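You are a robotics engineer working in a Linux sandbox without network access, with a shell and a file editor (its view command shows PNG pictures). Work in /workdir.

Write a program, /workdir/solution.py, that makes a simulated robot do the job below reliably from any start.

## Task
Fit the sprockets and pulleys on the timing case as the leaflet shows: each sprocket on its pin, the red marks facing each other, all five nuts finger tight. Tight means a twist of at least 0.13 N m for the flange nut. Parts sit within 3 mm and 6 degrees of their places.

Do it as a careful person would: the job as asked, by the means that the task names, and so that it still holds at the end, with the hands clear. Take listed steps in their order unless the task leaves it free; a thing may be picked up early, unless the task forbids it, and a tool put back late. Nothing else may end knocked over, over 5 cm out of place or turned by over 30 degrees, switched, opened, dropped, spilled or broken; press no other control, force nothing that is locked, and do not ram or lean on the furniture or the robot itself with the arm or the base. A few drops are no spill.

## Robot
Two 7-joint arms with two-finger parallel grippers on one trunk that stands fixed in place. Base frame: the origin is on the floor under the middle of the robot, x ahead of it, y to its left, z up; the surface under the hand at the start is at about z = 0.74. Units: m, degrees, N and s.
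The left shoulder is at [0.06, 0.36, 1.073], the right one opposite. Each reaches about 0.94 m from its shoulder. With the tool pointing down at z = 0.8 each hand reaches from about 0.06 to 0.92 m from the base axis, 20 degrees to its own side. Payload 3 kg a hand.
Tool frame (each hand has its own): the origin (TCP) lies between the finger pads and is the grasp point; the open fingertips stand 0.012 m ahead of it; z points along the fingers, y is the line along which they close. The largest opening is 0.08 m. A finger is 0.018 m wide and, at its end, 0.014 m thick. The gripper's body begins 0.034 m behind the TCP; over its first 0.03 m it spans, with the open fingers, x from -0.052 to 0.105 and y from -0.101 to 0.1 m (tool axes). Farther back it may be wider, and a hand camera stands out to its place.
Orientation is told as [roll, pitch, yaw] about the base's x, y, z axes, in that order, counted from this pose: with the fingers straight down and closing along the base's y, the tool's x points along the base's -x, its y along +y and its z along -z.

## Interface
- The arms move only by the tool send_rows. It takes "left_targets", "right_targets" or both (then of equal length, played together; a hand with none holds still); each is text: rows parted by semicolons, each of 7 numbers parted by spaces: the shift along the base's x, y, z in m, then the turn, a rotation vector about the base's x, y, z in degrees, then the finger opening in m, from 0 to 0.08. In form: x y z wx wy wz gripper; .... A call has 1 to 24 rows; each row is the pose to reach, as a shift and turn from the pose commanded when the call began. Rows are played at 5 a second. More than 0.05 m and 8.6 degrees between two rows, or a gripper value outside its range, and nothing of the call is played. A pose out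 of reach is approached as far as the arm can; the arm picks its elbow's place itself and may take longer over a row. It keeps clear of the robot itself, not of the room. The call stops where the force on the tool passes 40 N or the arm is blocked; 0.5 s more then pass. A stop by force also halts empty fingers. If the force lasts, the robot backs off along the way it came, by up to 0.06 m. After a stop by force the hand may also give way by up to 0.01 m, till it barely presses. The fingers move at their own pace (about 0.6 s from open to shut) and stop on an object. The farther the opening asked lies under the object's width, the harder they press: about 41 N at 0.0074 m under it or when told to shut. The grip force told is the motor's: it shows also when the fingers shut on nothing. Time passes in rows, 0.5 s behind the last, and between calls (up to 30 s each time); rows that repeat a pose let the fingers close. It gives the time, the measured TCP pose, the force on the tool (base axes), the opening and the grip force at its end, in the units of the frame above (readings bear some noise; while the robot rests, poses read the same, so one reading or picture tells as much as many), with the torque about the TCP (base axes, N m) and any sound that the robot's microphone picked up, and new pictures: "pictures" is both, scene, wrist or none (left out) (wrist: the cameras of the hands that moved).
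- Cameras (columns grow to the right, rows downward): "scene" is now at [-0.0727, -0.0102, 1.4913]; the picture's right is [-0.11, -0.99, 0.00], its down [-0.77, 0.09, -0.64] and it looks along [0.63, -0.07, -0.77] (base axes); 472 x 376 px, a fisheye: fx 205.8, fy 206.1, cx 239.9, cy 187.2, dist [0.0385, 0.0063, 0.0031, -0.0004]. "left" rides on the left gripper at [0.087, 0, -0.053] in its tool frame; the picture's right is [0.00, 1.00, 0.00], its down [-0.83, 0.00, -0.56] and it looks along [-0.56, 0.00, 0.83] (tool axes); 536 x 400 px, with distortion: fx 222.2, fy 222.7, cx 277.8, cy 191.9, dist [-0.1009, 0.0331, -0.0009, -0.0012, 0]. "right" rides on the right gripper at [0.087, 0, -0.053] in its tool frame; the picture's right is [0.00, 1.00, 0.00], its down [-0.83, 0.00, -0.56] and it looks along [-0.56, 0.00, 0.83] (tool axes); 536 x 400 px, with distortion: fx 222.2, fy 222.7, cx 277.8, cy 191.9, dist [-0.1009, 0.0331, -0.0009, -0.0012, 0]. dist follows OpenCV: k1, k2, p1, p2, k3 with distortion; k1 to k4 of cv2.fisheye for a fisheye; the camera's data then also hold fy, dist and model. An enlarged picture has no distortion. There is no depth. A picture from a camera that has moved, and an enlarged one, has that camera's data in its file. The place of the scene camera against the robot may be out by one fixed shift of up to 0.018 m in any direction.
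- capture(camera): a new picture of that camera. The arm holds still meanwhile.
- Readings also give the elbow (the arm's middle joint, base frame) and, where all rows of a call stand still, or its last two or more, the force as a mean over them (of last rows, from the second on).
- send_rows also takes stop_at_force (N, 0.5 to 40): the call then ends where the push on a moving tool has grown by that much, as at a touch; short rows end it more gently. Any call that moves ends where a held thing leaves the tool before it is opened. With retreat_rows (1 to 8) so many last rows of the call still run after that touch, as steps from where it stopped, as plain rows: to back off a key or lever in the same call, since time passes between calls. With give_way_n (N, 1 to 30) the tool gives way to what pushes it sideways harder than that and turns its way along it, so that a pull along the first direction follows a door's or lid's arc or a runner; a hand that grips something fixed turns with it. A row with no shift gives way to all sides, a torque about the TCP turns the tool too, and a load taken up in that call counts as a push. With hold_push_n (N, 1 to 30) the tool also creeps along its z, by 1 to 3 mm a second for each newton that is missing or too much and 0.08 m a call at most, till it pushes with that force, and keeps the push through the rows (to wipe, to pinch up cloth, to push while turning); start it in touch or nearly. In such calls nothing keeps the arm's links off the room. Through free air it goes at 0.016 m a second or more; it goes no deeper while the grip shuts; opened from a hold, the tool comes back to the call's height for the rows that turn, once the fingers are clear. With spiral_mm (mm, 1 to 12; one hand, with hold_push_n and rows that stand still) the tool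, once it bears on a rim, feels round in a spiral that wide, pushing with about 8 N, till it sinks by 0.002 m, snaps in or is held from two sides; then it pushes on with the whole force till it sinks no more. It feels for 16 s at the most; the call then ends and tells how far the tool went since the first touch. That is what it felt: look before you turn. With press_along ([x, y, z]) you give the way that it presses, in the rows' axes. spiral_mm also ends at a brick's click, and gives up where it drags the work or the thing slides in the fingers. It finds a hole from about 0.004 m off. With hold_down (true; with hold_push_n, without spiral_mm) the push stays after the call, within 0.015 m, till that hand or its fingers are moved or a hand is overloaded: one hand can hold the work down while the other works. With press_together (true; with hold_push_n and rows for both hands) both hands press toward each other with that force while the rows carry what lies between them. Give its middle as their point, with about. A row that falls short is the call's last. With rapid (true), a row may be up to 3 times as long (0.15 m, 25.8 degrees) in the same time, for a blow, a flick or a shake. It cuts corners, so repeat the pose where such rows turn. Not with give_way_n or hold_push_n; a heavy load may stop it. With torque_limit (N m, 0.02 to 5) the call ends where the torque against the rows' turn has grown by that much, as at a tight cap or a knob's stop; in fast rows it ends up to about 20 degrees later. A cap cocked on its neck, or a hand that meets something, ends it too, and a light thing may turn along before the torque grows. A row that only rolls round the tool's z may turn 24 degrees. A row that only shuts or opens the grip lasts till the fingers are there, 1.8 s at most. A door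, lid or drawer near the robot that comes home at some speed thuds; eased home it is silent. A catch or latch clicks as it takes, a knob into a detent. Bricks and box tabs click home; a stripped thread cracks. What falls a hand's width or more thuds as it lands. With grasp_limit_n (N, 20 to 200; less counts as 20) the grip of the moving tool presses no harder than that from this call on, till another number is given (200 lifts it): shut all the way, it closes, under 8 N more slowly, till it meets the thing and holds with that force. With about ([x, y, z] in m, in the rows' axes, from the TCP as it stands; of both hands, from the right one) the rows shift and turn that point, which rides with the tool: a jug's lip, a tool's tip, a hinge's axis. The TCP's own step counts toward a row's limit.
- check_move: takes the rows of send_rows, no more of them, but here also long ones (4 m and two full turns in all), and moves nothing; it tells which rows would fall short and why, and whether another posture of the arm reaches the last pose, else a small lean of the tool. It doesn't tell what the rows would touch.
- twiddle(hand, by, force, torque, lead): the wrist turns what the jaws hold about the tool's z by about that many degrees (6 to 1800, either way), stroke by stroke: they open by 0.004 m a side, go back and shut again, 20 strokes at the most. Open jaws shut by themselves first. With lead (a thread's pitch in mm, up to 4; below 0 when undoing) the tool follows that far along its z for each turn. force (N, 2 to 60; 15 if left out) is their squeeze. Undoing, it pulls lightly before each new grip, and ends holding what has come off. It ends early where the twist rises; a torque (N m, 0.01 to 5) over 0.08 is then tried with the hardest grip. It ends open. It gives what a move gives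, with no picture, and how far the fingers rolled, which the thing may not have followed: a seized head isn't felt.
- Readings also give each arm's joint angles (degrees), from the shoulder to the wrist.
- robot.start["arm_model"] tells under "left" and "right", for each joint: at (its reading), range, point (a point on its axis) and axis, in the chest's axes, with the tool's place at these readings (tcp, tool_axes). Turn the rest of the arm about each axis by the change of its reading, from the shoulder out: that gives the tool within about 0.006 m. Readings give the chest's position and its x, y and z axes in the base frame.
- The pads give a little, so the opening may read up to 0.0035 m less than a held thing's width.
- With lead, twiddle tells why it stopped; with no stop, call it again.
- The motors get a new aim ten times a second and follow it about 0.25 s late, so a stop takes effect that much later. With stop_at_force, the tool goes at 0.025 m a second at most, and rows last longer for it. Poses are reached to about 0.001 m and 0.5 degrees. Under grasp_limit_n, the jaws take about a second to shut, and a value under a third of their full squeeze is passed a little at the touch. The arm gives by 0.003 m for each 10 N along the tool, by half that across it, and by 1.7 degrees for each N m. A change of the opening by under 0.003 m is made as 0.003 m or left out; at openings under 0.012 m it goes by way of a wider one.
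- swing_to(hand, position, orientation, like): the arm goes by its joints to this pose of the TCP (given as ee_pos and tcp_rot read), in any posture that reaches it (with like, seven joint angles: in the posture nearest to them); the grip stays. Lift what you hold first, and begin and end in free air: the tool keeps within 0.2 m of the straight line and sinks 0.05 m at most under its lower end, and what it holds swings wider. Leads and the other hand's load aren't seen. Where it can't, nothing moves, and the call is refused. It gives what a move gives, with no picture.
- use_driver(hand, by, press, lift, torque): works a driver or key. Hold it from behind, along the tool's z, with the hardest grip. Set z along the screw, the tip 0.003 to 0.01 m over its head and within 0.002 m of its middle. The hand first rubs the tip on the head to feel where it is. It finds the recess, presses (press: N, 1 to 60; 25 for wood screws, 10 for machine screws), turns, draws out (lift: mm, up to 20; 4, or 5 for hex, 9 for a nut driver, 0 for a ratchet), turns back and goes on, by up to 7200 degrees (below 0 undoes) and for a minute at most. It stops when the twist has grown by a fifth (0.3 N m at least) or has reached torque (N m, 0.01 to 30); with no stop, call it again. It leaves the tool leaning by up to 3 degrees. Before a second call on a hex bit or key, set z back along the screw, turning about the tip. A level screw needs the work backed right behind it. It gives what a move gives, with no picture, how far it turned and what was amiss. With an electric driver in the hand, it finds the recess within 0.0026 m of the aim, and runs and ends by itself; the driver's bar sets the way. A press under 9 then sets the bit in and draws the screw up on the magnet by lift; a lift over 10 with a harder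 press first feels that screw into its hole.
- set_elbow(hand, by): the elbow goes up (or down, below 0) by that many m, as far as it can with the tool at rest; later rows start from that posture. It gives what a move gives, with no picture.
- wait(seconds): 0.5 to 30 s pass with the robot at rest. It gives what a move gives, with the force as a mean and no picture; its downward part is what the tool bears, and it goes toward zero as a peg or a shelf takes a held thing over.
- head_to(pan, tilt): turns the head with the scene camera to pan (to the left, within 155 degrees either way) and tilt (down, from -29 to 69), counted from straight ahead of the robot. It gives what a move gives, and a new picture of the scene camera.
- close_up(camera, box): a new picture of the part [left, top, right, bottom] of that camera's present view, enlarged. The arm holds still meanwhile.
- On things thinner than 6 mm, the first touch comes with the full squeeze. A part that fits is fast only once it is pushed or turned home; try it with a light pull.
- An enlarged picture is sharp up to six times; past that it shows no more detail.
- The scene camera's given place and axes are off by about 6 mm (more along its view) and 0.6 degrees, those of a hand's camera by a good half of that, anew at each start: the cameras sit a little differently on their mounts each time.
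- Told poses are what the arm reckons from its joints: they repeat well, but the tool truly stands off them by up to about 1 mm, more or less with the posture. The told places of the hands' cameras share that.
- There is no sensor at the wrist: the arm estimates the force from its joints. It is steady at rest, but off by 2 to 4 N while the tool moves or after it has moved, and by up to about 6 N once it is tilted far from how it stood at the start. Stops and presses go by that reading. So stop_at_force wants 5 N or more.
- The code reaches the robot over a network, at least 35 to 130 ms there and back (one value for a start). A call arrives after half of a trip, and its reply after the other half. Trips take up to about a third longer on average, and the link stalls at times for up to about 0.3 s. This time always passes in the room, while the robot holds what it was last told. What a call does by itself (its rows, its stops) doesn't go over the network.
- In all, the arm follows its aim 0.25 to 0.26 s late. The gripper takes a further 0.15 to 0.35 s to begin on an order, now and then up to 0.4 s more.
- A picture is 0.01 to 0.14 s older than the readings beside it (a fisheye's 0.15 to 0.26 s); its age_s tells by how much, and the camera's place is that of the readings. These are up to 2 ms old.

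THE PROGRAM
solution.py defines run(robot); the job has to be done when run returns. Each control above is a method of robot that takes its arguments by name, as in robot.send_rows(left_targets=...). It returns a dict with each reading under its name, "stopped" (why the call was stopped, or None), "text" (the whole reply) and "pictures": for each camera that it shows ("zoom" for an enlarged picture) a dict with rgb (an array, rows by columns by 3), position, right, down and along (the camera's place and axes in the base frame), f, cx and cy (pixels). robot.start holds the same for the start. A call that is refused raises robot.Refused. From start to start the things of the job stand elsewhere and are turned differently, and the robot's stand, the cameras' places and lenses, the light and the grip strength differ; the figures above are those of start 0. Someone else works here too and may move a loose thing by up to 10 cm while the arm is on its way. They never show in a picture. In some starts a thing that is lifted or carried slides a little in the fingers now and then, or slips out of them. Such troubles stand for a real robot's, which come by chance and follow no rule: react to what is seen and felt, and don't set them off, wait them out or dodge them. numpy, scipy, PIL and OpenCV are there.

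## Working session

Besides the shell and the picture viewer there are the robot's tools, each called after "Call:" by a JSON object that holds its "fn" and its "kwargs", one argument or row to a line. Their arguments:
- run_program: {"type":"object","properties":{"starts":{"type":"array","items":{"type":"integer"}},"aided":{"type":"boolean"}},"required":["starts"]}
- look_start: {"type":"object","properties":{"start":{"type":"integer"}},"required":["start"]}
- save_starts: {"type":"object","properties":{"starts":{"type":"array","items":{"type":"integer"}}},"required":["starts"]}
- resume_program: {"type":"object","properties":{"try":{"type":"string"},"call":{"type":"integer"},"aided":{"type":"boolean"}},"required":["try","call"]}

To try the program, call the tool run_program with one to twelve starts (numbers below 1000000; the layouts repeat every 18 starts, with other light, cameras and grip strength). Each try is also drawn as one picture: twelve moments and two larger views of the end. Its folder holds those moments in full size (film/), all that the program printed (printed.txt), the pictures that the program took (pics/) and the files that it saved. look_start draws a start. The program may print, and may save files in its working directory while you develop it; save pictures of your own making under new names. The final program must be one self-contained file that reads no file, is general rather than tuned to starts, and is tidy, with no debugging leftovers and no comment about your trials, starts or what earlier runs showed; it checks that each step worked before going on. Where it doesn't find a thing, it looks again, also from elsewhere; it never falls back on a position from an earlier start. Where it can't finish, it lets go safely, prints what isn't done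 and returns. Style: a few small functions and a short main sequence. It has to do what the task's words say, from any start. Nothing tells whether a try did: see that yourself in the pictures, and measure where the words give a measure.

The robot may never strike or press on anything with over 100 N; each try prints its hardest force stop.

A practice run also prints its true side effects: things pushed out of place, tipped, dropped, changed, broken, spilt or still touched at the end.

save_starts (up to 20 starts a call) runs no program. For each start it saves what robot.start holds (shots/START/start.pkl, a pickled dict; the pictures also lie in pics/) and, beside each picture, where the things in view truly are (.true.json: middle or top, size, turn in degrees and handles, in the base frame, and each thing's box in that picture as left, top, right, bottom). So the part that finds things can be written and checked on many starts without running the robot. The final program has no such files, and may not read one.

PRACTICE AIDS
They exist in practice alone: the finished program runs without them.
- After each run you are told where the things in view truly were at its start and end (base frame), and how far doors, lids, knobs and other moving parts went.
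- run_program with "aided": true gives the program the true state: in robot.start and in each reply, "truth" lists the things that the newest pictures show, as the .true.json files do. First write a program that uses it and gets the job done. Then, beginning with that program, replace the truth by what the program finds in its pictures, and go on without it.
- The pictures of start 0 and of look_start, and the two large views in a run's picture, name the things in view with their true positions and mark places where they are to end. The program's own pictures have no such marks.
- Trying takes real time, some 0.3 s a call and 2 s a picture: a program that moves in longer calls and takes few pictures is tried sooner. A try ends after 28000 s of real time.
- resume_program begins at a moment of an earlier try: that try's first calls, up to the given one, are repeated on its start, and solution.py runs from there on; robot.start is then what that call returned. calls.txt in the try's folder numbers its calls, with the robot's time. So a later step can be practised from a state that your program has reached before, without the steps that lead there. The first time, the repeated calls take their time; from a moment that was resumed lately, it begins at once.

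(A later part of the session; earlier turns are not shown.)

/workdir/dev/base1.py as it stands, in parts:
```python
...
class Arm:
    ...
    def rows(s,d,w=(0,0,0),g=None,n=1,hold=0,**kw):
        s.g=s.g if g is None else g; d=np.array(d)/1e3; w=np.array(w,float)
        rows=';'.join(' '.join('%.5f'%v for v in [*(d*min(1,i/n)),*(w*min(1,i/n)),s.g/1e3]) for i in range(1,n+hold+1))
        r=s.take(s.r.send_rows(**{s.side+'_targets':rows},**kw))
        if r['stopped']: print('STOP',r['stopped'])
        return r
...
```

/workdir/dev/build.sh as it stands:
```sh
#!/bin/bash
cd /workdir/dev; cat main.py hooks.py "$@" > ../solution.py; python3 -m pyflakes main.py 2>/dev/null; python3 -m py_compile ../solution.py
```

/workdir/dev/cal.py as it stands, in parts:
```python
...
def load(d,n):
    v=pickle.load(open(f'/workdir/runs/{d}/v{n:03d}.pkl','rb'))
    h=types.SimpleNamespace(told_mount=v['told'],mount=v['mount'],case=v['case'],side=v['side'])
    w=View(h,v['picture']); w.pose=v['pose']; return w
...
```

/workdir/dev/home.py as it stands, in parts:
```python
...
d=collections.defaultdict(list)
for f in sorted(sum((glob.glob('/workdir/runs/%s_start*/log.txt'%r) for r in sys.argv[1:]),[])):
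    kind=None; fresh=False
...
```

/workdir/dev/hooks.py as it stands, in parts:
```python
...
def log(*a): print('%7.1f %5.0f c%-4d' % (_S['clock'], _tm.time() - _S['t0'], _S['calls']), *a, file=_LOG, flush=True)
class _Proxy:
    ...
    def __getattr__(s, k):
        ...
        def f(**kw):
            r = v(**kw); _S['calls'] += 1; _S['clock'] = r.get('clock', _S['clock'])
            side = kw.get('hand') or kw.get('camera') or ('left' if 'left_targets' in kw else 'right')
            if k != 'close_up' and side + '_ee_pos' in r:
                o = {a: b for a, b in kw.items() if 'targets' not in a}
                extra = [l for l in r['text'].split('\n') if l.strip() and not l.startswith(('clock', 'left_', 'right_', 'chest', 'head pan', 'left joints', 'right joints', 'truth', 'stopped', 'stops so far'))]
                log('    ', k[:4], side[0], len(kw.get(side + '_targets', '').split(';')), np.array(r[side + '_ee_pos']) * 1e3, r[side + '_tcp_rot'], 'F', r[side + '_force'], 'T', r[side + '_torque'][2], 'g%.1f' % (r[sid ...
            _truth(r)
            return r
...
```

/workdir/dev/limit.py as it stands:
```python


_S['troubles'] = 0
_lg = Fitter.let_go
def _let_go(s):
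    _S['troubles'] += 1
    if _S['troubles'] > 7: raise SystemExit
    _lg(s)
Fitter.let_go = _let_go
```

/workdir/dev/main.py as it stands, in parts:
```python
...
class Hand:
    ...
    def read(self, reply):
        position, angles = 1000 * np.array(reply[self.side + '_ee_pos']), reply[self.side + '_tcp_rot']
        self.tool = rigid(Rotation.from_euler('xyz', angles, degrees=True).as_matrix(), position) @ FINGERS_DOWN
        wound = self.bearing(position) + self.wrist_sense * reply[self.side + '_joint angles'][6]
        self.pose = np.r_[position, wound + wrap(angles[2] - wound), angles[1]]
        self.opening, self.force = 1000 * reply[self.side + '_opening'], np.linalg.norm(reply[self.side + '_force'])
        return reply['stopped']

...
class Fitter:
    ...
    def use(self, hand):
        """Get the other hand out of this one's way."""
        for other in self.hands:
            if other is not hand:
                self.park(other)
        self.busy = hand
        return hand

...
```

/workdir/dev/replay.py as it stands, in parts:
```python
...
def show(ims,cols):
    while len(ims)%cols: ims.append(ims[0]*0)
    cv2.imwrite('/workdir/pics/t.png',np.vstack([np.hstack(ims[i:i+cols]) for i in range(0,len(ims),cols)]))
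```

```bash
cd /workdir; grep -v truth runs/034_start114/log.txt | sed -n 2,3p | cut -c150-600;  grep -v "truth" runs/035_start114/log.txt | head -60 | cut -c1-330; python3 - <<'E'
import pickle
s=pickle.load(open('/workdir/shots/114/start.pkl','rb'))
for side in('left','right'):
    print(s['arm_model'][side]['range'], s['arm_model'][side]['at'])
    print(s['arm_model'][side]['point']); print(s['arm_model'][side]['axis'])
E
```

```text
s far as the arm can: row 7 (row 7: joint 1 at its end (1 is at the shoulder); short by 0.038 m and 0.0 degrees)']
 as far as the arm can: row 1 (row 1: joint 1 at its end (1 is at the shoulder); short by 0.025 m and 0.0 degrees)']
  749.8     3 c1         wait r 1 [ 349.8 -540.4 1090.1] [-0.1, 0.4, 0.1] F [0.5, -0.1, 1.4] T -0.25 g25.0 {'seconds': 0.5}  
  751.1     6 c2         send l 4 [540.2 -82.9 864.4] [-0.2, -0.1, -162.5] F [0.0, -2.1, -1.4] T -0.11 g32.8   
  755.7    14 c3         send l 20 [ 367.3  483.2 1068.5] [-0.3, 0.0, -14.7] F [1.7, 0.6, 1.1] T -0.08 g32.8   
  756.6    15 c4         send l 2 [ 349.7  539.7 1089.5] [-0.3, -0.1, -0.1] F [0.3, 0.0, -0.4] T -0.12 g32.8   
  759.5    20 c5         send l 12 [ 420.1  143.8 1089.5] [0.2, -0.1, -0.1] F [-0.7, -0.8, -0.8] T -0.02 g32.8   
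  761.7    25 c7         send l 8 [ 690.7  143.9 1089.7] [0.1, -0.1, -0.1] F [0.4, 1.3, -1.3] T -0.05 g32.8   
  764.1    30 c9         send l 9 [ 689.9  443.8 1089.5] [0.1, -0.1, -0.1] F [1.6, 1.2, -0.8] T 0.02 g32.8   
  766.3    34 c11        send l 8 [ 420.9  444.5 1089.5] [0.1, -0.2, 0.0] F [1.0, 0.2, 0.7] T 0.04 g32.8   
  767.6    37 c13        send l 3 [ 349.8  539.  1089.3] [0.0, -0.3, -0.1] F [0.9, -1.4, 0.2] T -0.13 g32.8   
  770.5    42 c14        send r 12 [ 419.5 -144.6 1089.2] [0.3, -0.1, -0.3] F [0.3, 0.7, -0.3] T -0.16 g25.0   
  772.7    47 c16        send r 8 [ 689.7 -145.4 1089.8] [0.1, -0.2, -0.2] F [0.8, 0.5, 1.4] T -0.09 g25.0   
  775.3    52 c18        send r 9 [ 689.4 -444.8 1089.8] [0.1, -0.3, -0.2] F [0.5, 0.3, -0.4] T -0.07 g25.0   
  777.5    57 c20        send r 8 [ 420.  -444.8 1090. ] [0.1, -0.4, -0.2] F [0.1, 0.4, -0.8] T -0.04 g25.0   
  777.5    60 c21   FIND_PARTS flang(605,-446) flang(539,-82) flang(705,-277) flang(408,3) tall [(array([ 841., -245.], dtype=float32), array([1043.,  173.], dtype=float32)), (array([ 881., -669.], dtype=float32), array([1075., -514.], dtype=float32))]
  783.7    69 c22        send r 15 [538.8 -81.9 864.9] [0.1, -0.2, 29.9] F [-1.5, 0.8, 0.2] T -0.08 g25.0   
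  783.7    71 c23     seen v017 flang 0 [541.27 -84.71 739.96  45.53   0.  ] d [ 2.29 -2.39  0.  ] share 0.69 {'0@735': 0.69, '106@735': 0.41, '180@735': 0.5}
  783.7    71 c23   LOCATE True
  788.7    79 c24        send r 14 [ 349.9 -540.3 1089.8] [0.1, -0.1, -0.3] F [0.8, 0.9, 0.0] T -0.27 g25.0   
  793.9    90 c25        send l 20 [541.4 -85.5 863.9] [-0.1, 0.0, -104.3] F [0.4, -0.4, -0.4] T -0.08 g32.8   
  794.6    91 c26        send l 1 [541.6 -85.3 864.2] [-0.1, 0.0, -104.3] F [0.4, -0.2, -0.4] T -0.08 g32.8   
  794.6    93 c27     seen v018 flang 0 [540.28 -87.03 740.46  98.72   0.  ] d [-0.71  1.33  0.  ] share 0.61 {'0@740': 0.61, '106@740': 0.38, '180@740': 0.29}
  794.6    93 c27   LOCATE True
  794.6    93 c27   CHOOSE flange nut->near cam lie 0 [540.28 -87.03 740.46  98.72   0.  ] left (17, 9) take [  0.    0.   16.5 -90.    0. ] put [ 0.  16.5  0. ] goal [602.75  63.51 803.21  60.18   0.  ] direct True
  800.0   101 c28        send l 16 [540.6 -88.5 865. ] [-0.1, 0.0, 9.1] F [0.9, -1.9, -0.4] T -0.08 g25.8   
  801.7   104 c29        send l 6 [541.  -87.7 769.7] [-0.1, 0.0, 8.8] F [1.9, 0.1, -1.3] T -0.03 g25.8   
  803.1   106 c30        send l 4 [539.9 -87.7 770.7] [-0.1, 0.0, 8.8] F [1.4, -0.1, -1.0] T -0.03 g25.8   
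  804.4   107 c31        send l 4 [539.9 -87.7 770.7] [-0.1, 0.0, 8.8] F [1.4, -0.1, -0.8] T -0.03 g25.8   
  806.0   110 c32        send l 5 [540.4 -86.9 757. ] [-0.1, 0.0, 8.8] F [2.7, -2.1, -0.3] T 0.07 g25.8 {'stop_at_force': 10}  
  807.3   113 c33        send l 2 [540.4 -86.9 757. ] [-0.1, 0.0, 8.8] F [2.6, -2.0, -0.1] T 0.08 g16.3   
  809.0   118 c34        send l 6 [540.8 -86.4 864.5] [0.0, 0.0, 8.8] F [2.2, 1.0, 0.0] T -0.09 g16.3   
  811.2   125 c35        send l 8 [602.6  62.8 864.8] [-0.2, -0.1, -29.9] F [-0.4, 0.7, 0.4] T -0.11 g16.3   
  811.2   126 c36     align v019 in_hand 3 [ -0.68   0.22  16.21 -90.77   0.34] d [-0.68  0.22 -0.33 -0.77  0.34] share 0.47
  811.2   126 c36     align v019 in_hand 3 [ -3.15   0.06  19.53 -90.43   0.59] d [-3.15  0.06 -1.01 -0.43  0.59] share 0.30
  811.2   126 c36     align v019 in_hand 3 [  1.55   0.13  25.05 -89.08  -0.3 ] d [ 1.55  0.13  0.52  0.92 -0.3 ] share 0.20
  812.7   130 c37        send l 4 [602.4  63.6 833.6] [-0.2, -0.1, -30.4] F [1.5, -0.7, -0.9] T 0.03 g16.3   
  814.0   133 c38        send l 4 [602.3  63.5 833.6] [-0.2, -0.1, -30.4] F [1.5, -0.7, -0.9] T 0.03 g16.3   
  815.2   137 c39        send l 3 [601.7  63.9 828.9] [-0.3, -0.1, -30.4] F [1.2, -1.3, -1.0] T 0.05 g16.3 {'stop_at_force': 8} STOP stopped in row 3 (left hand): touch 
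  820.4   152 c40        send l 2 [601.7  63.9 828.8] [0.2, -0.4, -30.8] F [1.2, -2.0, -1.8] T 0.01 g16.3 {'hold_push_n': 8, 'spiral_mm': 3} STOP stopped in row 2 (left hand): it sank and bears again, or is held from two sides ['the left tool went since the first touch: [-0.0001, 0.0, -0.0001]']
  862.0   243 c41        twid l 1 [602.7  63.  826. ] [0.2, 0.7, 148.4] F [1.9, -0.9, -0.8] T -0.03 g26.4 {'hand': 'left', 'by': 720, 'force': 45, 'torque': 0.25, 'lead': 1.5}  ['fingers rolled: 720.0', 'strokes: 5']
  864.8   248 c42        send l 11 [602.2  63.2 826. ] [-0.1, 0.3, -131.4] F [1.1, 0.3, -0.1] T 0.06 g26.4   
  866.1   251 c43        send l 2 [602.7  62.7 826.1] [0.0, 0.3, -131.5] F [3.1, -2.0, -0.7] T 0.0 g18.4   
  867.1   253 c44        send l 2 [602.7  62.8 826.1] [0.0, 0.3, -136.5] F [2.6, -1.2, 0.0] T 0.0 g18.4   
  868.0   255 c45        send l 2 [602.7  62.8 826.1] [0.0, 0.3, -141.5] F [1.9, 0.0, -0.9] T -0.04 g18.2   
  869.0   257 c46        send l 2 [602.7  62.8 826.1] [0.0, 0.3, -146.6] F [0.5, 0.1, 0.2] T -0.06 g18.2   
  869.9   260 c47        send l 2 [602.7  62.8 826.1] [0.0, 0.3, -151.3] F [1.8, 0.0, 0.6] T -0.28 g18.2   
  870.9   262 c48        send l 2 [602.7  62.8 826. ] [0.0, 0.3, -156.4] F [0.7, -1.6, -1.1] T -0.07 g18.2   
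  871.8   264 c49        send l 2 [602.7  62.8 826. ] [0.0, 0.3, -161.2] F [1.4, -2.0, -2.2] T -0.09 g18.2   
  872.8   266 c50        send l 2 [602.7  62.9 826. ] [0.0, 0.3, -166.2] F [3.3, -0.7, -1.4] T -0.23 g18.2   
  873.7   268 c51        send l 2 [602.7  62.9 826. ] [0.0, 0.3, -170.9] F [2.4, -1.2, -0.7] T -0.12 g18.2   
  874.6   270 c52        send l 2 [602.7  62.9 826. ] [0.0, 0.3, -175.7] F [3.2, 0.6, -0.1] T -0.07 g18.2   
  875.6   272 c53        send l 2 [602.6  62.9 825.9] [0.0, 0.3, 179.5] F [-0.4, 0.2, -0.9] T 0.0 g18.2   
  876.5   275 c54        send l 2 [602.6  62.9 825.9] [0.0, 0.3, 174.7] F [3.4, 0.3, -1.3] T -0.03 g18.2   
  877.5   277 c55        send l 2 [602.6  63.  825.9] [0.0, 0.3, 169.7] F [2.3, -2.5, 0.6] T -0.15 g18.2   
  878.4   279 c56        send l 2 [602.6  63.  825.9] [0.0, 0.3, 164.7] F [1.4, 0.0, -0.7] T -0.09 g18.2   
  879.3   281 c57        send l 2 [602.7  63.  825.9] [0.0, 0.3, 160.0] F [0.7, 0.0, -0.7] T 0.0 g18.2   
  880.3   283 c58        send l 2 [602.7  63.  825.8] [0.0, 0.3, 154.9] F [-0.1, -1.4, -0.1] T 0.03 g18.2   
  881.2   286 c59        send l 2 [602.7  63.1 825.8] [0.0, 0.3, 150.1] F [1.1, 1.8, 0.8] T -0.12 g18.2   
  881.2   286 c59   RESISTS False
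  930.4   387 c60        twid l 1 [602.4  63.3 823.1] [0.1, 0.4, 149.9] F [1.2, -1.1, 0.1] T 0.03 g29.4 {'hand': 'left', 'by': 720, 'force': 45, 'torque': 0.25, 'lead': 1.5}  ['fingers rolled: 720.0', 'strokes: 5']
  933.1   392 c61        send l 11 [602.2  63.  822.6] [0.1, 0.6, -129.9] F [-0.5, -0.3, -1.5] T 0.03 g29.4   
[[-164.0, 164.0], [-99.0, 99.0], [-164.0, 164.0], [6.0, 174.0], [-164.0, 164.0], [-33.0, 179.0], [-209.0, 119.0]] [21.12, 5.68, 5.94, 118.84, -0.71, 55.53, 27.44]
[[0.06, 0.36, 0.0], [0.06, 0.36, 0.0], [0.0892, 0.3487, 0.3144], [0.1623, 0.3113, 0.3063], [0.4851, 0.1449, 0.1569], [0.4851, 0.1449, 0.1569], [0.5632, 0.1044, 0.0499]]
[[0.0, 0.0, -1.0], [0.3604, 0.9328, 0.0], [-0.0923, 0.0357, -0.9951], [0.4545, 0.8907, -0.0102], [-0.7315, 0.3798, 0.5663], [0.4608, 0.8875, 0.0], [0.0003, -0.0002, 1.0]]
[[-164.0, 164.0], [-99.0, 99.0], [-164.0, 164.0], [6.0, 174.0], [-164.0, 164.0], [-33.0, 179.0], [-209.0, 119.0]] [4.35, -7.55, 3.0, 123.4, 0.44, 64.12, 7.13]
[[0.06, -0.36, 0.0], [0.06, -0.36, 0.0], [0.0186, -0.3632, 0.3133], [0.0997, -0.3527, 0.3241], [0.4782, -0.3047, 0.2308], [0.4782, -0.3047, 0.2308], [0.5656, -0.2937, 0.1239]]
[[0.0, 0.0, 1.0], [-0.0759, 0.9971, 0.0], [-0.1311, -0.01, 0.9913], [-0.1275, 0.9918, -0.0069], [0.8929, 0.1117, -0.4362], [-0.1242, 0.9923, 0.0], [0.0004, 0.0, -1.0]]
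```

```bash
cd /workdir/dev; python3 - <<'E'
s=open('hooks.py').read()
s=s.replace("""'g%.1f' % (r[side + '_opening'] * 1e3), o or ''""","""'g%.1f' % (r[side + '_opening'] * 1e3), 'J' + ','.join('%.0f' % j for j in r[side + '_joint angles']), o or ''""")
open('hooks.py','w').write(s)
E
cat short0.py; ./build.sh short0.py limit.py
```

```text
def _short(self, hand):
    hand.load = None
    hand.read(self.robot.twiddle(hand=hand.side, by=60, lead=PITCH, torque=TWIST))
    hand.aim, hand.jaws = hand.tool, hand.opening
Fitter.tighten = _short
_home = Fitter.is_home
Fitter.is_home = lambda s, part, seat: _home(s, part, seat) or seat.kind is NUT
```

Call:
{"fn": "run_program", "kwargs": {
  "starts": [114,113,132,110],
  "aided": true
}}

```text
start 114: the program ran to its end; ended at 815 s after 435 calls; force stops 0; side effects: none; picture: runs/036_start114/film.png
truly, at the start (base frame, m): drive pin middle [0.688, 0.13, 0.744], turned 93.0 degrees; cam sprocket middle [0.508, 0.147, 0.755], turned -146.0 degrees; sprocket washer middle [0.686, 0.385, 0.756], turned -92.0 degrees; cam sprocket middle [0.711, 0.241, 0.755], turned -91.0 degrees; sprocket washer middle [0.684, 0.329, 0.756], turned -92.0 degrees; crank sprocket middle [0.582, -0.327, 0.753], turned 123.0 degrees; belt guide middle [0.85, -0.342, 0.756], turned -115.0 degrees; idler pulley middle [0.679, -0.551, 0.753], turned 164.0 degrees; tensioner pulley middle [0.581, -0.22, 0.753], turned 100.0 degrees; flange nut middle [0.541, -0.086, 0.746], turned -138.0 degrees; flange nut middle [0.608, -0.451, 0.746], turned -157.0 degrees; flange nut middle [0.78, -0.16, 0.746], turned -86.0 degrees; flange nut middle [0.706, -0.28, 0.746], turned 107.0 degrees; flange nut middle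 [0.8, -0.071, 0.746], turned 7.0 degrees; pin rack middle [0.6, 0.345, 0.748], turned -90.0 degrees; washer rest middle [0.685, 0.357, 0.747], turned -92.0 degrees
truly, at the end (base frame, m): drive pin middle [0.701, 0.063, 0.768], turned -164.0 degrees; cam sprocket middle [0.603, 0.063, 0.783], turned -1.0 degrees; sprocket washer middle [0.603, 0.063, 0.8], turned -121.0 degrees; cam sprocket middle [0.717, 0.063, 0.783], turned -179.0 degrees; sprocket washer middle [0.717, 0.063, 0.8], turned -61.0 degrees; crank sprocket middle [0.66, -0.162, 0.781], turned -88.0 degrees; belt guide middle [0.661, -0.162, 0.796], turned -151.0 degrees; idler pulley middle [0.726, -0.067, 0.781], turned -158.0 degrees; tensioner pulley middle [0.594, -0.054, 0.781], turned 100.0 degrees; flange nut middle [0.603, 0.063, 0.818], turned -61.0 degrees; flange nut middle [0.726, -0.067, 0.809], turned 170.0 degrees; flange nut middle [0.717, 0.063, 0.818], turned -119.0 degrees; flange nut middle [0.66, -0.162, 0.813], turned -10.0 degrees; flange nut middle [0.594, -0.054, 0.809], turned -10.0 degrees
drive pin at the far cam stud: the fingers did not get hold of it

start 113: the program ran to its end; ended at 710 s after 386 calls; force stops 0; side effects: none; picture: runs/036_start113/film.png
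truly, at the start (base frame, m): drive pin middle [0.447, 0.073, 0.752], turned 99.0 degrees; cam sprocket middle [0.529, 0.22, 0.755], turned -13.0 degrees; sprocket washer middle [0.668, 0.382, 0.756], turned -101.0 degrees; drive pin middle [0.655, 0.166, 0.752], turned -2.0 degrees; cam sprocket middle [0.809, 0.388, 0.755], turned 31.0 degrees; sprocket washer middle [0.657, 0.327, 0.756], turned -101.0 degrees; crank sprocket middle [0.544, -0.201, 0.753], turned -141.0 degrees; belt guide middle [0.706, -0.422, 0.756], turned -118.0 degrees; idler pulley middle [0.673, -0.283, 0.753], turned -6.0 degrees; tensioner pulley middle [0.682, -0.198, 0.753], turned 173.0 degrees; flange nut middle [0.454, -0.124, 0.746], turned 50.0 degrees; flange nut middle [0.415, -0.373, 0.746], turned 95.0 degrees; flange nut middle [0.619, -0.507, 0.746], turned -67.0 degrees; flange nut middle [0.806, -0.336, 0.746], turned -175.0 degrees; flange nut middle [0.807, -0.24, 0.746], turned -111.0 degrees; pin rack middle [0.55, 0.345, 0.748], turned -90.0 degrees
truly, at the end (base frame, m): cam sprocket middle [0.667, 0.063, 0.783], turned -177.0 degrees; sprocket washer middle [0.553, 0.062, 0.8], turned -132.0 degrees; drive pin middle [0.651, 0.063, 0.768], turned 14.0 degrees; cam sprocket middle [0.553, 0.063, 0.783], turned 0.0 degrees; sprocket washer middle [0.667, 0.063, 0.8], turned -170.0 degrees; crank sprocket middle [0.61, -0.162, 0.781], turned -87.0 degrees; belt guide middle [0.61, -0.161, 0.796], turned -89.0 degrees; idler pulley middle [0.676, -0.067, 0.781], turned 25.0 degrees; tensioner pulley middle [0.544, -0.054, 0.781], turned -107.0 degrees; flange nut middle [0.667, 0.063, 0.818], turned 0.0 degrees; flange nut middle [0.544, -0.054, 0.809], turned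 60.0 degrees; flange nut middle [0.676, -0.067, 0.809], turned -69.0 degrees; flange nut middle [0.61, -0.162, 0.813], turned 110.0 degrees; flange nut middle [0.553, 0.063, 0.818], turned -120.0 degrees; pin rack middle [0.55, 0.345, 0.748], turned -90.0 degrees
crank sprocket at the crank stud: the right hand was stopped: stopped in row 5 (right hand): the held thing left the tool; the commanded pose is now the measured one
flange nut at the idler stud: it does not go on

start 132: the program ran to its end; ended at 866 s after 462 calls; force stops 0; side effects: none; picture: runs/036_start132/film.png
truly, at the start (base frame, m): drive pin middle [0.688, 0.13, 0.744], turned 93.0 degrees; cam sprocket middle [0.508, 0.147, 0.755], turned -146.0 degrees; sprocket washer middle [0.686, 0.385, 0.756], turned -92.0 degrees; cam sprocket middle [0.711, 0.241, 0.755], turned -91.0 degrees; sprocket washer middle [0.684, 0.329, 0.756], turned -92.0 degrees; crank sprocket middle [0.582, -0.327, 0.753], turned 123.0 degrees; belt guide middle [0.85, -0.342, 0.756], turned -115.0 degrees; idler pulley middle [0.679, -0.551, 0.753], turned 164.0 degrees; tensioner pulley middle [0.581, -0.22, 0.753], turned 100.0 degrees; flange nut middle [0.541, -0.086, 0.746], turned -138.0 degrees; flange nut middle [0.608, -0.451, 0.746], turned -157.0 degrees; flange nut middle [0.78, -0.16, 0.746], turned -86.0 degrees; flange nut middle [0.706, -0.28, 0.746], turned 107.0 degrees; flange nut middle [0.8, -0.071, 0.746], turned 7.0 degrees; pin rack middle [0.6, 0.345, 0.748], turned -90.0 degrees; washer rest middle [0.685, 0.357, 0.747], turned -92.0 degrees
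truly, at the end (base frame, m): drive pin middle [0.701, 0.063, 0.768], turned -57.0 degrees; cam sprocket middle [0.603, 0.063, 0.783], turned 2.0 degrees; sprocket washer middle [0.603, 0.062, 0.8], turned -121.0 degrees; cam sprocket middle [0.717, 0.063, 0.783], turned -177.0 degrees; sprocket washer middle [0.717, 0.063, 0.8], turned -61.0 degrees; crank sprocket middle [0.66, -0.162, 0.781], turned -90.0 degrees; belt guide middle [0.66, -0.161, 0.796], turned -147.0 degrees; idler pulley middle [0.726, -0.067, 0.781], turned -156.0 degrees; tensioner pulley middle [0.594, -0.054, 0.781], turned 100.0 degrees; flange nut middle [0.603, 0.063, 0.818], turned 131.0 degrees; flange nut middle [0.726, -0.067, 0.809], turned 170.0 degrees; flange nut middle [0.717, 0.063, 0.818], turned -121.0 degrees; flange nut middle [0.66, -0.162, 0.813], turned 110.0 degrees; flange nut middle [0.594, -0.054, 0.809], turned -11.0 degrees
flange nut at the near cam stud: the left hand does not reach
flange nut at the near cam stud: the fingers met something on the way down

start 110: the program ran to its end; ended at 697 s after 389 calls; force stops 0; side effects: none; picture: runs/036_start110/film.png
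truly, at the start (base frame, m): drive pin middle [0.761, 0.415, 0.752], turned -161.0 degrees; cam sprocket middle [0.45, 0.204, 0.755], turned 24.0 degrees; sprocket washer middle [0.627, 0.44, 0.756], turned -84.0 degrees; drive pin middle [0.71, 0.371, 0.752], turned -98.0 degrees; cam sprocket middle [0.68, 0.278, 0.755], turned -110.0 degrees; sprocket washer middle [0.633, 0.385, 0.756], turned -84.0 degrees; crank sprocket middle [0.737, -0.5, 0.753], turned 104.0 degrees; belt guide middle [0.767, -0.37, 0.756], turned -114.0 degrees; idler pulley middle [0.673, -0.152, 0.753], turned -54.0 degrees; tensioner pulley middle [0.599, -0.281, 0.753], turned 79.0 degrees; flange nut middle [0.453, 0.076, 0.746], turned -116.0 degrees; flange nut middle [0.441, -0.42, 0.746], turned 34.0 degrees; flange nut middle [0.392, -0.04, 0.746], turned -128.0 degrees; flange nut middle [0.84, -0.211, 0.746], turned 97.0 degrees; flange nut middle [0.537, -0.465, 0.746], turned -146.0 degrees; pin rack middle [0.55, 0.395, 0.748], turned -90.0 degrees
truly, at the end (base frame, m): drive pin middle [0.569, 0.113, 0.768], turned 11.0 degrees; cam sprocket middle [0.553, 0.113, 0.783], turned -1.0 degrees; sprocket washer middle [0.553, 0.112, 0.8], turned -94.0 degrees; drive pin middle [0.651, 0.113, 0.768], turned -100.0 degrees; cam sprocket middle [0.667, 0.113, 0.783], turned 179.0 degrees; sprocket washer middle [0.667, 0.113, 0.8], turned -61.0 degrees; crank sprocket middle [0.61, -0.112, 0.781], turned -92.0 degrees; belt guide middle [0.61, -0.112, 0.796], turned -93.0 degrees; idler pulley middle [0.676, -0.017, 0.781], turned -14.0 degrees; tensioner pulley middle [0.544, -0.004, 0.781], turned 99.0 degrees; flange nut middle [0.667, 0.113, 0.818], turned -170.0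 degrees; flange nut middle [0.544, -0.004, 0.809], turned 1.0 degrees; flange nut middle [0.61, -0.112, 0.813], turned 0.0 degrees; flange nut middle [0.676, -0.017, 0.809], turned 179.0 degrees; pin rack middle [0.55, 0.395, 0.748], turned -90.0 degrees
sprocket washer at the near cam stud: the left hand was stopped: stopped in row 7 (left hand): the held thing left the tool; the commanded pose is now the measured one
```

```bash
cd /workdir; cat > dev/jj.py <<'E'
import re,sys,glob,numpy as np,matplotlib; matplotlib.use('Agg'); import matplotlib.pyplot as P
R=sorted(glob.glob('/workdir/runs/%s_start*'%sys.argv[1])); f,A=P.subplots(len(R),2,figsize=(18,2.6*len(R)),squeeze=False)
for r,a in zip(R,A):
    for s,ax in zip('lr',a):
        D=np.array([[float(l.split()[0])]+list(map(float,re.search(r' J([-\d,]+)',l)[1].split(','))) for l in open(r+'/log.txt') if re.search(r'(send|twid|swin) %s .* J'%s,l)])
        for j in (1,2,3,5): ax.plot(D[:,0],D[:,j],'.-',label='j%d'%j,ms=3)
        ax.set_title(r[-3:]+s); ax.grid(); ax.set_ylim(-170,170)
A[0,0].legend(); P.tight_layout(); P.savefig('/workdir/pics/t.png',dpi=90)
E
python3 dev/jj.py 036 2>&1 | tail -1; grep -c "out of reach" runs/036_start*/log.txt
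```

```text
ModuleNotFoundError: No module named 'matplotlib'
runs/036_start110/log.txt:0
runs/036_start113/log.txt:0
runs/036_start114/log.txt:0
runs/036_start132/log.txt:7
```

```bash
cd /workdir; cat > dev/jj.py <<'E'
import re,sys,glob,numpy as np,cv2
R=sorted(glob.glob('/workdir/runs/%s_start*'%sys.argv[1])); rows=[]
for r in R:
    row=[]
    for s in 'lr':
        D=np.array([[float(l.split()[0])]+list(map(float,re.search(r' J([-\d,]+)',l)[1].split(','))) for l in open(r+'/log.txt') if re.search(r'(send|twid|swin) %s .* J'%s,l)])
        im=np.full((240,900,3),255,'u1'); T=max(900,D[-1,0])
        for v in (-164,-90,0,90,164): cv2.line(im,(0,int(120-v*.7)),(900,int(120-v*.7)),(200,200,200))
        for j,c in ((1,(0,0,255)),(2,(0,160,0)),(3,(255,0,0)),(5,(0,0,0))): cv2.polylines(im,[np.int32(np.c_[D[:,0]*900/T,120-D[:,j]*.7])],False,c)
        cv2.putText(im,r[-3:]+s,(5,22),0,.7,(0,0,0),2); row.append(im)
    rows.append(np.hstack(row))
cv2.imwrite('/workdir/pics/t.png',np.vstack(rows))
E
python3 dev/jj.py 036;  grep -B12 -A12 "out of reach" runs/036_start132/log.txt | grep -v truth | cut -c1-290 | head -60
```

```text
  574.8   873 c307       send r 2 [717.5  61.9 864.5] [-0.1, 0.1, -30.6] F [1.5, 0.3, -1.4] T 0.12 g33.6 J-118,-76,115,54,64,79,44   
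  574.8   873 c307  ATTEMPT flange nut->far cam
  576.2   875 c308       send r 4 [717.   64.4 864.3] [-0.1, 0.1, -30.6] F [0.5, 1.5, -0.1] T 0.07 g33.6 J-119,-77,115,54,64,79,44   
  576.2   876 c309  IS_HOME False [-0.59 -0.34 10.24 -0.49  0.  ]
  576.2   876 c309    seen v059 flang 0 [716.46  63.8  812.58  -0.36   0.  ] d [-0.59 -0.34  0.24] share 0.68 {'0@800': 0.17, '0@805': 0.24, '0@810': 0.68}
  576.2   876 c309  LOCATE True
  576.2   876 c309  IS_HOME False [-0.59 -0.34 10.24 -0.49  0.  ]
  580.1   880 c310       send r 12 [538.4 -83.5 864.3] [-0.1, 0.0, 30.0] F [-0.4, 1.6, -0.5] T -0.1 g33.6 J-82,-51,109,122,62,57,-39   
  580.1   882 c311    seen v060 flang 0 [540.84 -86.27 739.35  43.23   0.  ] d [ 1.85 -2.81  0.  ] share 0.63 {'0@735': 0.63, '106@735': 0.37, '180@735': 0.46}
  580.1   882 c311  LOCATE True
  585.1   887 c312       send r 14 [ 349.3 -540.  1089.4] [0.0, -0.3, 0.3] F [1.3, -0.2, -1.5] T 0.0 g33.6 J-77,-50,38,150,29,75,-59   
  590.4   892 c313       send l 20 [491.6  76.5 924. ] [-0.6, 0.4, -145.2] F [0.5, -1.5, 0.0] T -0.06 g41.6 J136,-38,-100,130,-49,55,-78   
  592.6   895 c314       send l 10 [540.  -83.4 866.8] [-0.6, -0.1, 164.2] F [-0.4, -1.8, 0.7] T -0.02 g41.6 J164,-90,-90,97,-90,90,-114   ['left hand out of reach, approached as far as the arm can: row 7 (row 7: joint 1 at its end (1 is at the shoulder); short by 0.003 m and 1.0 degrees)'
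  594.1   896 c315       send l 4 [542.3 -84.2 864.6] [-0.2, 0.2, 163.8] F [0.1, -0.6, 0.8] T 0.02 g41.6 J164,-88,-92,97,-89,88,-115   
  594.1   898 c316    seen v061 flang 0 [539.74 -85.17 741.13  42.25   0.  ] d [-1.1  1.1  0. ] share 0.73 {'0@740': 0.73, '106@740': 0.4, '180@740': 0.35}
  594.1   898 c316  LOCATE True
  594.1   898 c316  CHOOSE flange nut->near cam lie 0 [539.74 -85.17 741.13  42.25   0.  ] left (17, 9) take [   0.     0.    16.5 -210.     0. ] put [ 0.  16.5  0. ] goal [602.73  63.93 803.24 180.13   0.  ] direct True
  596.9   901 c317       send l 4 [540.  -84.7 864.8] [0.0, 0.3, -167.2] F [-0.6, -1.2, 1.3] T 0.02 g25.6 J164,-89,-91,98,-89,89,-86   
  598.8   902 c318       send l 6 [539.4 -81.8 771.8] [0.0, 0.3, -167.5] F [-0.1, -0.2, -0.3] T 0.02 g25.6 J164,-99,-95,96,-100,86,-87   
  599.6   903 c319       send l 4 [539.4 -81.8 771.7] [0.0, 0.3, -167.5] F [-0.1, -0.2, -0.3] T 0.0 g25.6 J164,-99,-95,96,-100,86,-87   ['left hand out of reach, approached as far as the arm can: row 1 (row 1: joint 1, 2 at its end (1 is at the shoulder); short by 0.006 m and 1.0 degrees)'
  600.4   904 c320       send l 4 [539.4 -81.8 771.7] [0.0, 0.3, -167.5] F [-0.1, -0.1, -0.5] T 0.02 g25.6 J164,-99,-95,96,-100,86,-87   ['left hand out of reach, approached as far as the arm can: row 1 (row 1: joint 1, 2 at its end (1 is at the shoulder); short by 0.003 m and 0.0 degrees)
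  600.4   904 c320  TROUBLE in attempt the left hand does not reach
  601.4   905 c321       send l 2 [539.4 -81.8 771.7] [0.0, 0.3, -167.5] F [-0.1, -0.1, -0.4] T 0.02 g25.6 J164,-99,-95,96,-100,86,-87   
  602.8   906 c322       send l 2 [539.2 -82.6 772.1] [0.0, 0.3, -167.5] F [0.7, -1.2, -0.6] T -0.06 g32.8 J164,-99,-95,96,-100,86,-87   
  604.6   908 c323       send l 5 [538.9 -83.5 865.1] [0.0, 0.3, -167.5] F [-0.1, -1.3, 0.7] T -0.2 g32.8 J164,-85,-94,98,-86,86,-86   
  609.2   913 c324       send l 20 [ 374.7  457.8 1060.7] [0.2, -0.3, -21.4] F [-0.3, -1.2, 0.5] T -0.08 g32.8 J58,-84,-56,151,-57,100,13   
  611.1   915 c325       send l 3 [ 350.7  538.6 1089.4] [0.1, -0.2, 0.3] F [0.3, -1.2, 0.3] T -0.06 g32.8 J46,-80,-53,146,-54,101,19   
  614.5   918 c326       send l 10 [ 455.1  194.2 1089.5] [0.1, -0.2, 0.3] F [-0.3, -0.3, 0.7] T 0.01 g32.8 J91,-44,-57,136,-38,75,54   
  616.8   921 c328       send l 8 [ 724.9  194.2 1089.6] [0.1, -0.1, 0.3] F [0.4, -1.4, 1.3] T 0.14 g32.8 J147,-44,-110,80,-42,84,36   
  619.3   925 c330       send l 9 [ 724.4  494.5 1089.4] [0.1, -0.2, 0.3] F [-1.6, -1.7, 0.5] T 0.04 g32.8 J119,-45,-108,82,-43,83,12   
  622.4   929 c332       send l 8 [ 455.7  493.7 1089.7] [0.1, -0.2, 0.3] F [0.5, -0.8, -0.1] T -0.07 g32.8 J50,-49,-57,137,-40,78,15   
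  623.9   931 c334       send l 3 [ 350.1  538.4 1089.9] [0.1, -0.3, 0.4] F [0.6, -0.7, 0.6] T -0.01 g32.8 J33,-65,-50,148,-44,87,9   
  627.0   934 c335       send r 13 [ 454.9  -94.  1090.2] [-0.1, 0.0, 0.1] F [1.2, -0.1, 0.4] T 0.23 g33.6 J-58,-64,67,125,56,92,-9   
--
  632.1   941 c339       send r 9 [ 724.7 -394.6 1090. ] [0.1, 0.0, 0.1] F [0.6, -0.4, -0.3] T -0.06 g33.6 J-128,-56,93,84,56,91,-32   
  634.4   944 c341       send r 8 [ 455.3 -394.7 1089.2] [0.1, -0.1, 0.1] F [0.7, 0.4, -1.1] T 0.21 g33.6 J-81,-64,58,139,50,89,-48   
  634.4   946 c342  FIND_PARTS flang(606,-447) flang(705,-277) flang(539,-81) flang(409,3) tall [(array([ 841., -246.], dtype=float32), array([1041.,  171.], dtype=float32)), (array([ 879., -664.], dtype=float32), array([1081., -512.], dtype=float32))]
  640.3   952 c343       send r 13 [538.1 -80.9 864.4] [-0.2, -0.2, 30.0] F [0.0, -0.2, 0.0] T 0.05 g33.6 J-77,-70,99,121,77,72,-44   
  640.3   954 c344    seen v070 flang 0 [540.86 -86.38 739.35  43.83   0.  ] d [ 2.29 -5.25  0.  ] share 0.62 {'0@735': 0.62, '106@735': 0.4, '180@735': 0.51}
  640.3   954 c344  LOCATE True
  645.2   959 c345       send r 14 [ 349.7 -540.  1090. ] [0.2, -0.1, 0.1] F [-0.2, -0.7, -0.9] T 0.05 g33.6 J-91,-60,47,148,40,83,-69   
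  650.6   965 c346       send l 20 [492.1  75.3 923.1] [-0.1, -0.3, -144.7] F [0.3, -1.9, 0.9] T 0.06 g32.8 J134,-51,-95,128,-60,64,-72   
  654.2   968 c347       send l 10 [540.8 -84.9 865.2] [0.4, 0.0, 164.1] F [0.3, -1.7, 1.4] T -0.08 g32.8 J164,-91,-89,98,-91,91,-115   
  654.2   970 c348    seen v071 flang 0 [539.49 -85.31 741.13  42.85   0.  ] d [-1.37  1.07  0.  ] share 0.69 {'0@740': 0.69, '106@740': 0.35, '180@740': 0.36}
  654.2   970 c348  LOCATE True
  654.2   970 c348  CHOOSE flange nut->near cam lie 0 [539.49 -85.31 741.13  42.85   0.  ] left (17, 9) take [   0.     0.    16.5 -210.     0. ] put [ 0.  16.5  0. ] goal [602.73  63.93 803.24 180.13   0.  ] direct True
  656.7   972 c349       send l 4 [540.7 -84.9 865.3] [0.4, 0.0, 164.1] F [0.2, -1.8, 1.4] T -0.08 g25.6 J164,-91,-89,98,-91,91,-115   ['left hand out of reach, approached as far as the arm can: row 1 (row 1: joint 1 at its end (1 is at the shoulder); short by 0.0 m and 7.0 degrees)']
  657.5   973 c350       send l 7 [540.9 -84.2 848.4] [-0.1, -0.1, 169.4] F [0.0, -1.5, 0.6] T 0.06 g25.6 J164,-92,-91,97,-92,90,-110   ['left hand out of reach, approached as far as the arm can: row 1 (row 1: joint 1 at its end (1 is at the shoulder); short by 0.007 m and 2.0 degrees)']
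  659.6   975 c351       send l 7 [539.  -82.7 772.4] [0.2, -0.1, -167.1] F [1.8, -1.3, 0.7] T -0.06 g25.6 J164,-99,-95,96,-99,86,-87   
  660.5   976 c352       send l 4 [539.  -82.7 772.4] [0.2, -0.1, -167.1] F [1.8, -1.3, 0.8] T -0.08 g25.6 J164,-99,-95,96,-99,86,-87   ['left hand out of reach, approached as far as the arm can: row 1 (row 1: joint 1, 2 at its end (1 is at the shoulder); short by 0.004 m and 0.0 degrees)'
  662.0   977 c353       send l 4 [539.  -82.7 772.4] [0.2, -0.1, -167.1] F [1.7, -1.3, 0.7] T -0.08 g25.6 J164,-99,-95,96,-99,86,-87   
  663.2   978 c354       send l 6 [539.1 -82.6 765.5] [0.2, -0.1, -167.1] F [0.8, -0.4, 1.2] T 0.08 g25.6 J164,-99,-95,96,-100,86,-87 {'stop_at_force': 10}  ['left hand out of reach, approached as far as the arm can: row 3 (row 3: joint 1, 2 at its end (1 is at the shoulder); short by 0.00
  663.2   978 c354  TROUBLE in attempt the fingers met something on the way down
  664.4   979 c355       send l 2 [539.1 -82.6 765.5] [0.2, -0.1, -167.1] F [0.7, -0.4, 1.2] T 0.08 g25.6 J164,-99,-95,96,-100,86,-87   
  665.7   980 c356       send l 2 [539.2 -81.6 765.5] [0.2, -0.1, -166.6] F [0.5, -0.8, 1.0] T 0.02 g32.8 J164,-99,-95,96,-100,86,-86   
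  667.4   982 c357       send l 5 [539.1 -81.  864.9] [0.2, -0.1, -166.6] F [-1.5, -1.9, -0.4] T -0.12 g32.8 J163,-82,-96,98,-82,82,-86   
  672.8   987 c358       send l 20 [ 374.8  458.2 1060.5] [0.0, -0.1, -21.4] F [0.9, -1.5, 1.3] T 0.13 g32.8 J58,-82,-56,151,-56,99,12   
  674.0   989 c359       send l 3 [ 350.6  539.2 1089.5] [-0.1, 0.1, 0.4] F [0.6, -1.3, 0.6] T -0.09 g32.8 J48,-82,-53,146,-55,103,21   
  677.4   992 c360       send l 13 [ 360.2   94.2 1089.4] [0.1, 0.1, 0.4] F [-0.8, -0.9, 0.8] T -0.09 g32.8 J93,-38,-45,141,-28,70,66   
  679.7   995 c362       send l 8 [ 630.7   94.6 1089.3] [0.2, 0.1, 0.4] F [0.2, -1.0, 1.7] T 0.13 g32.8 J149,-29,-112,97,-28,74,43   
```

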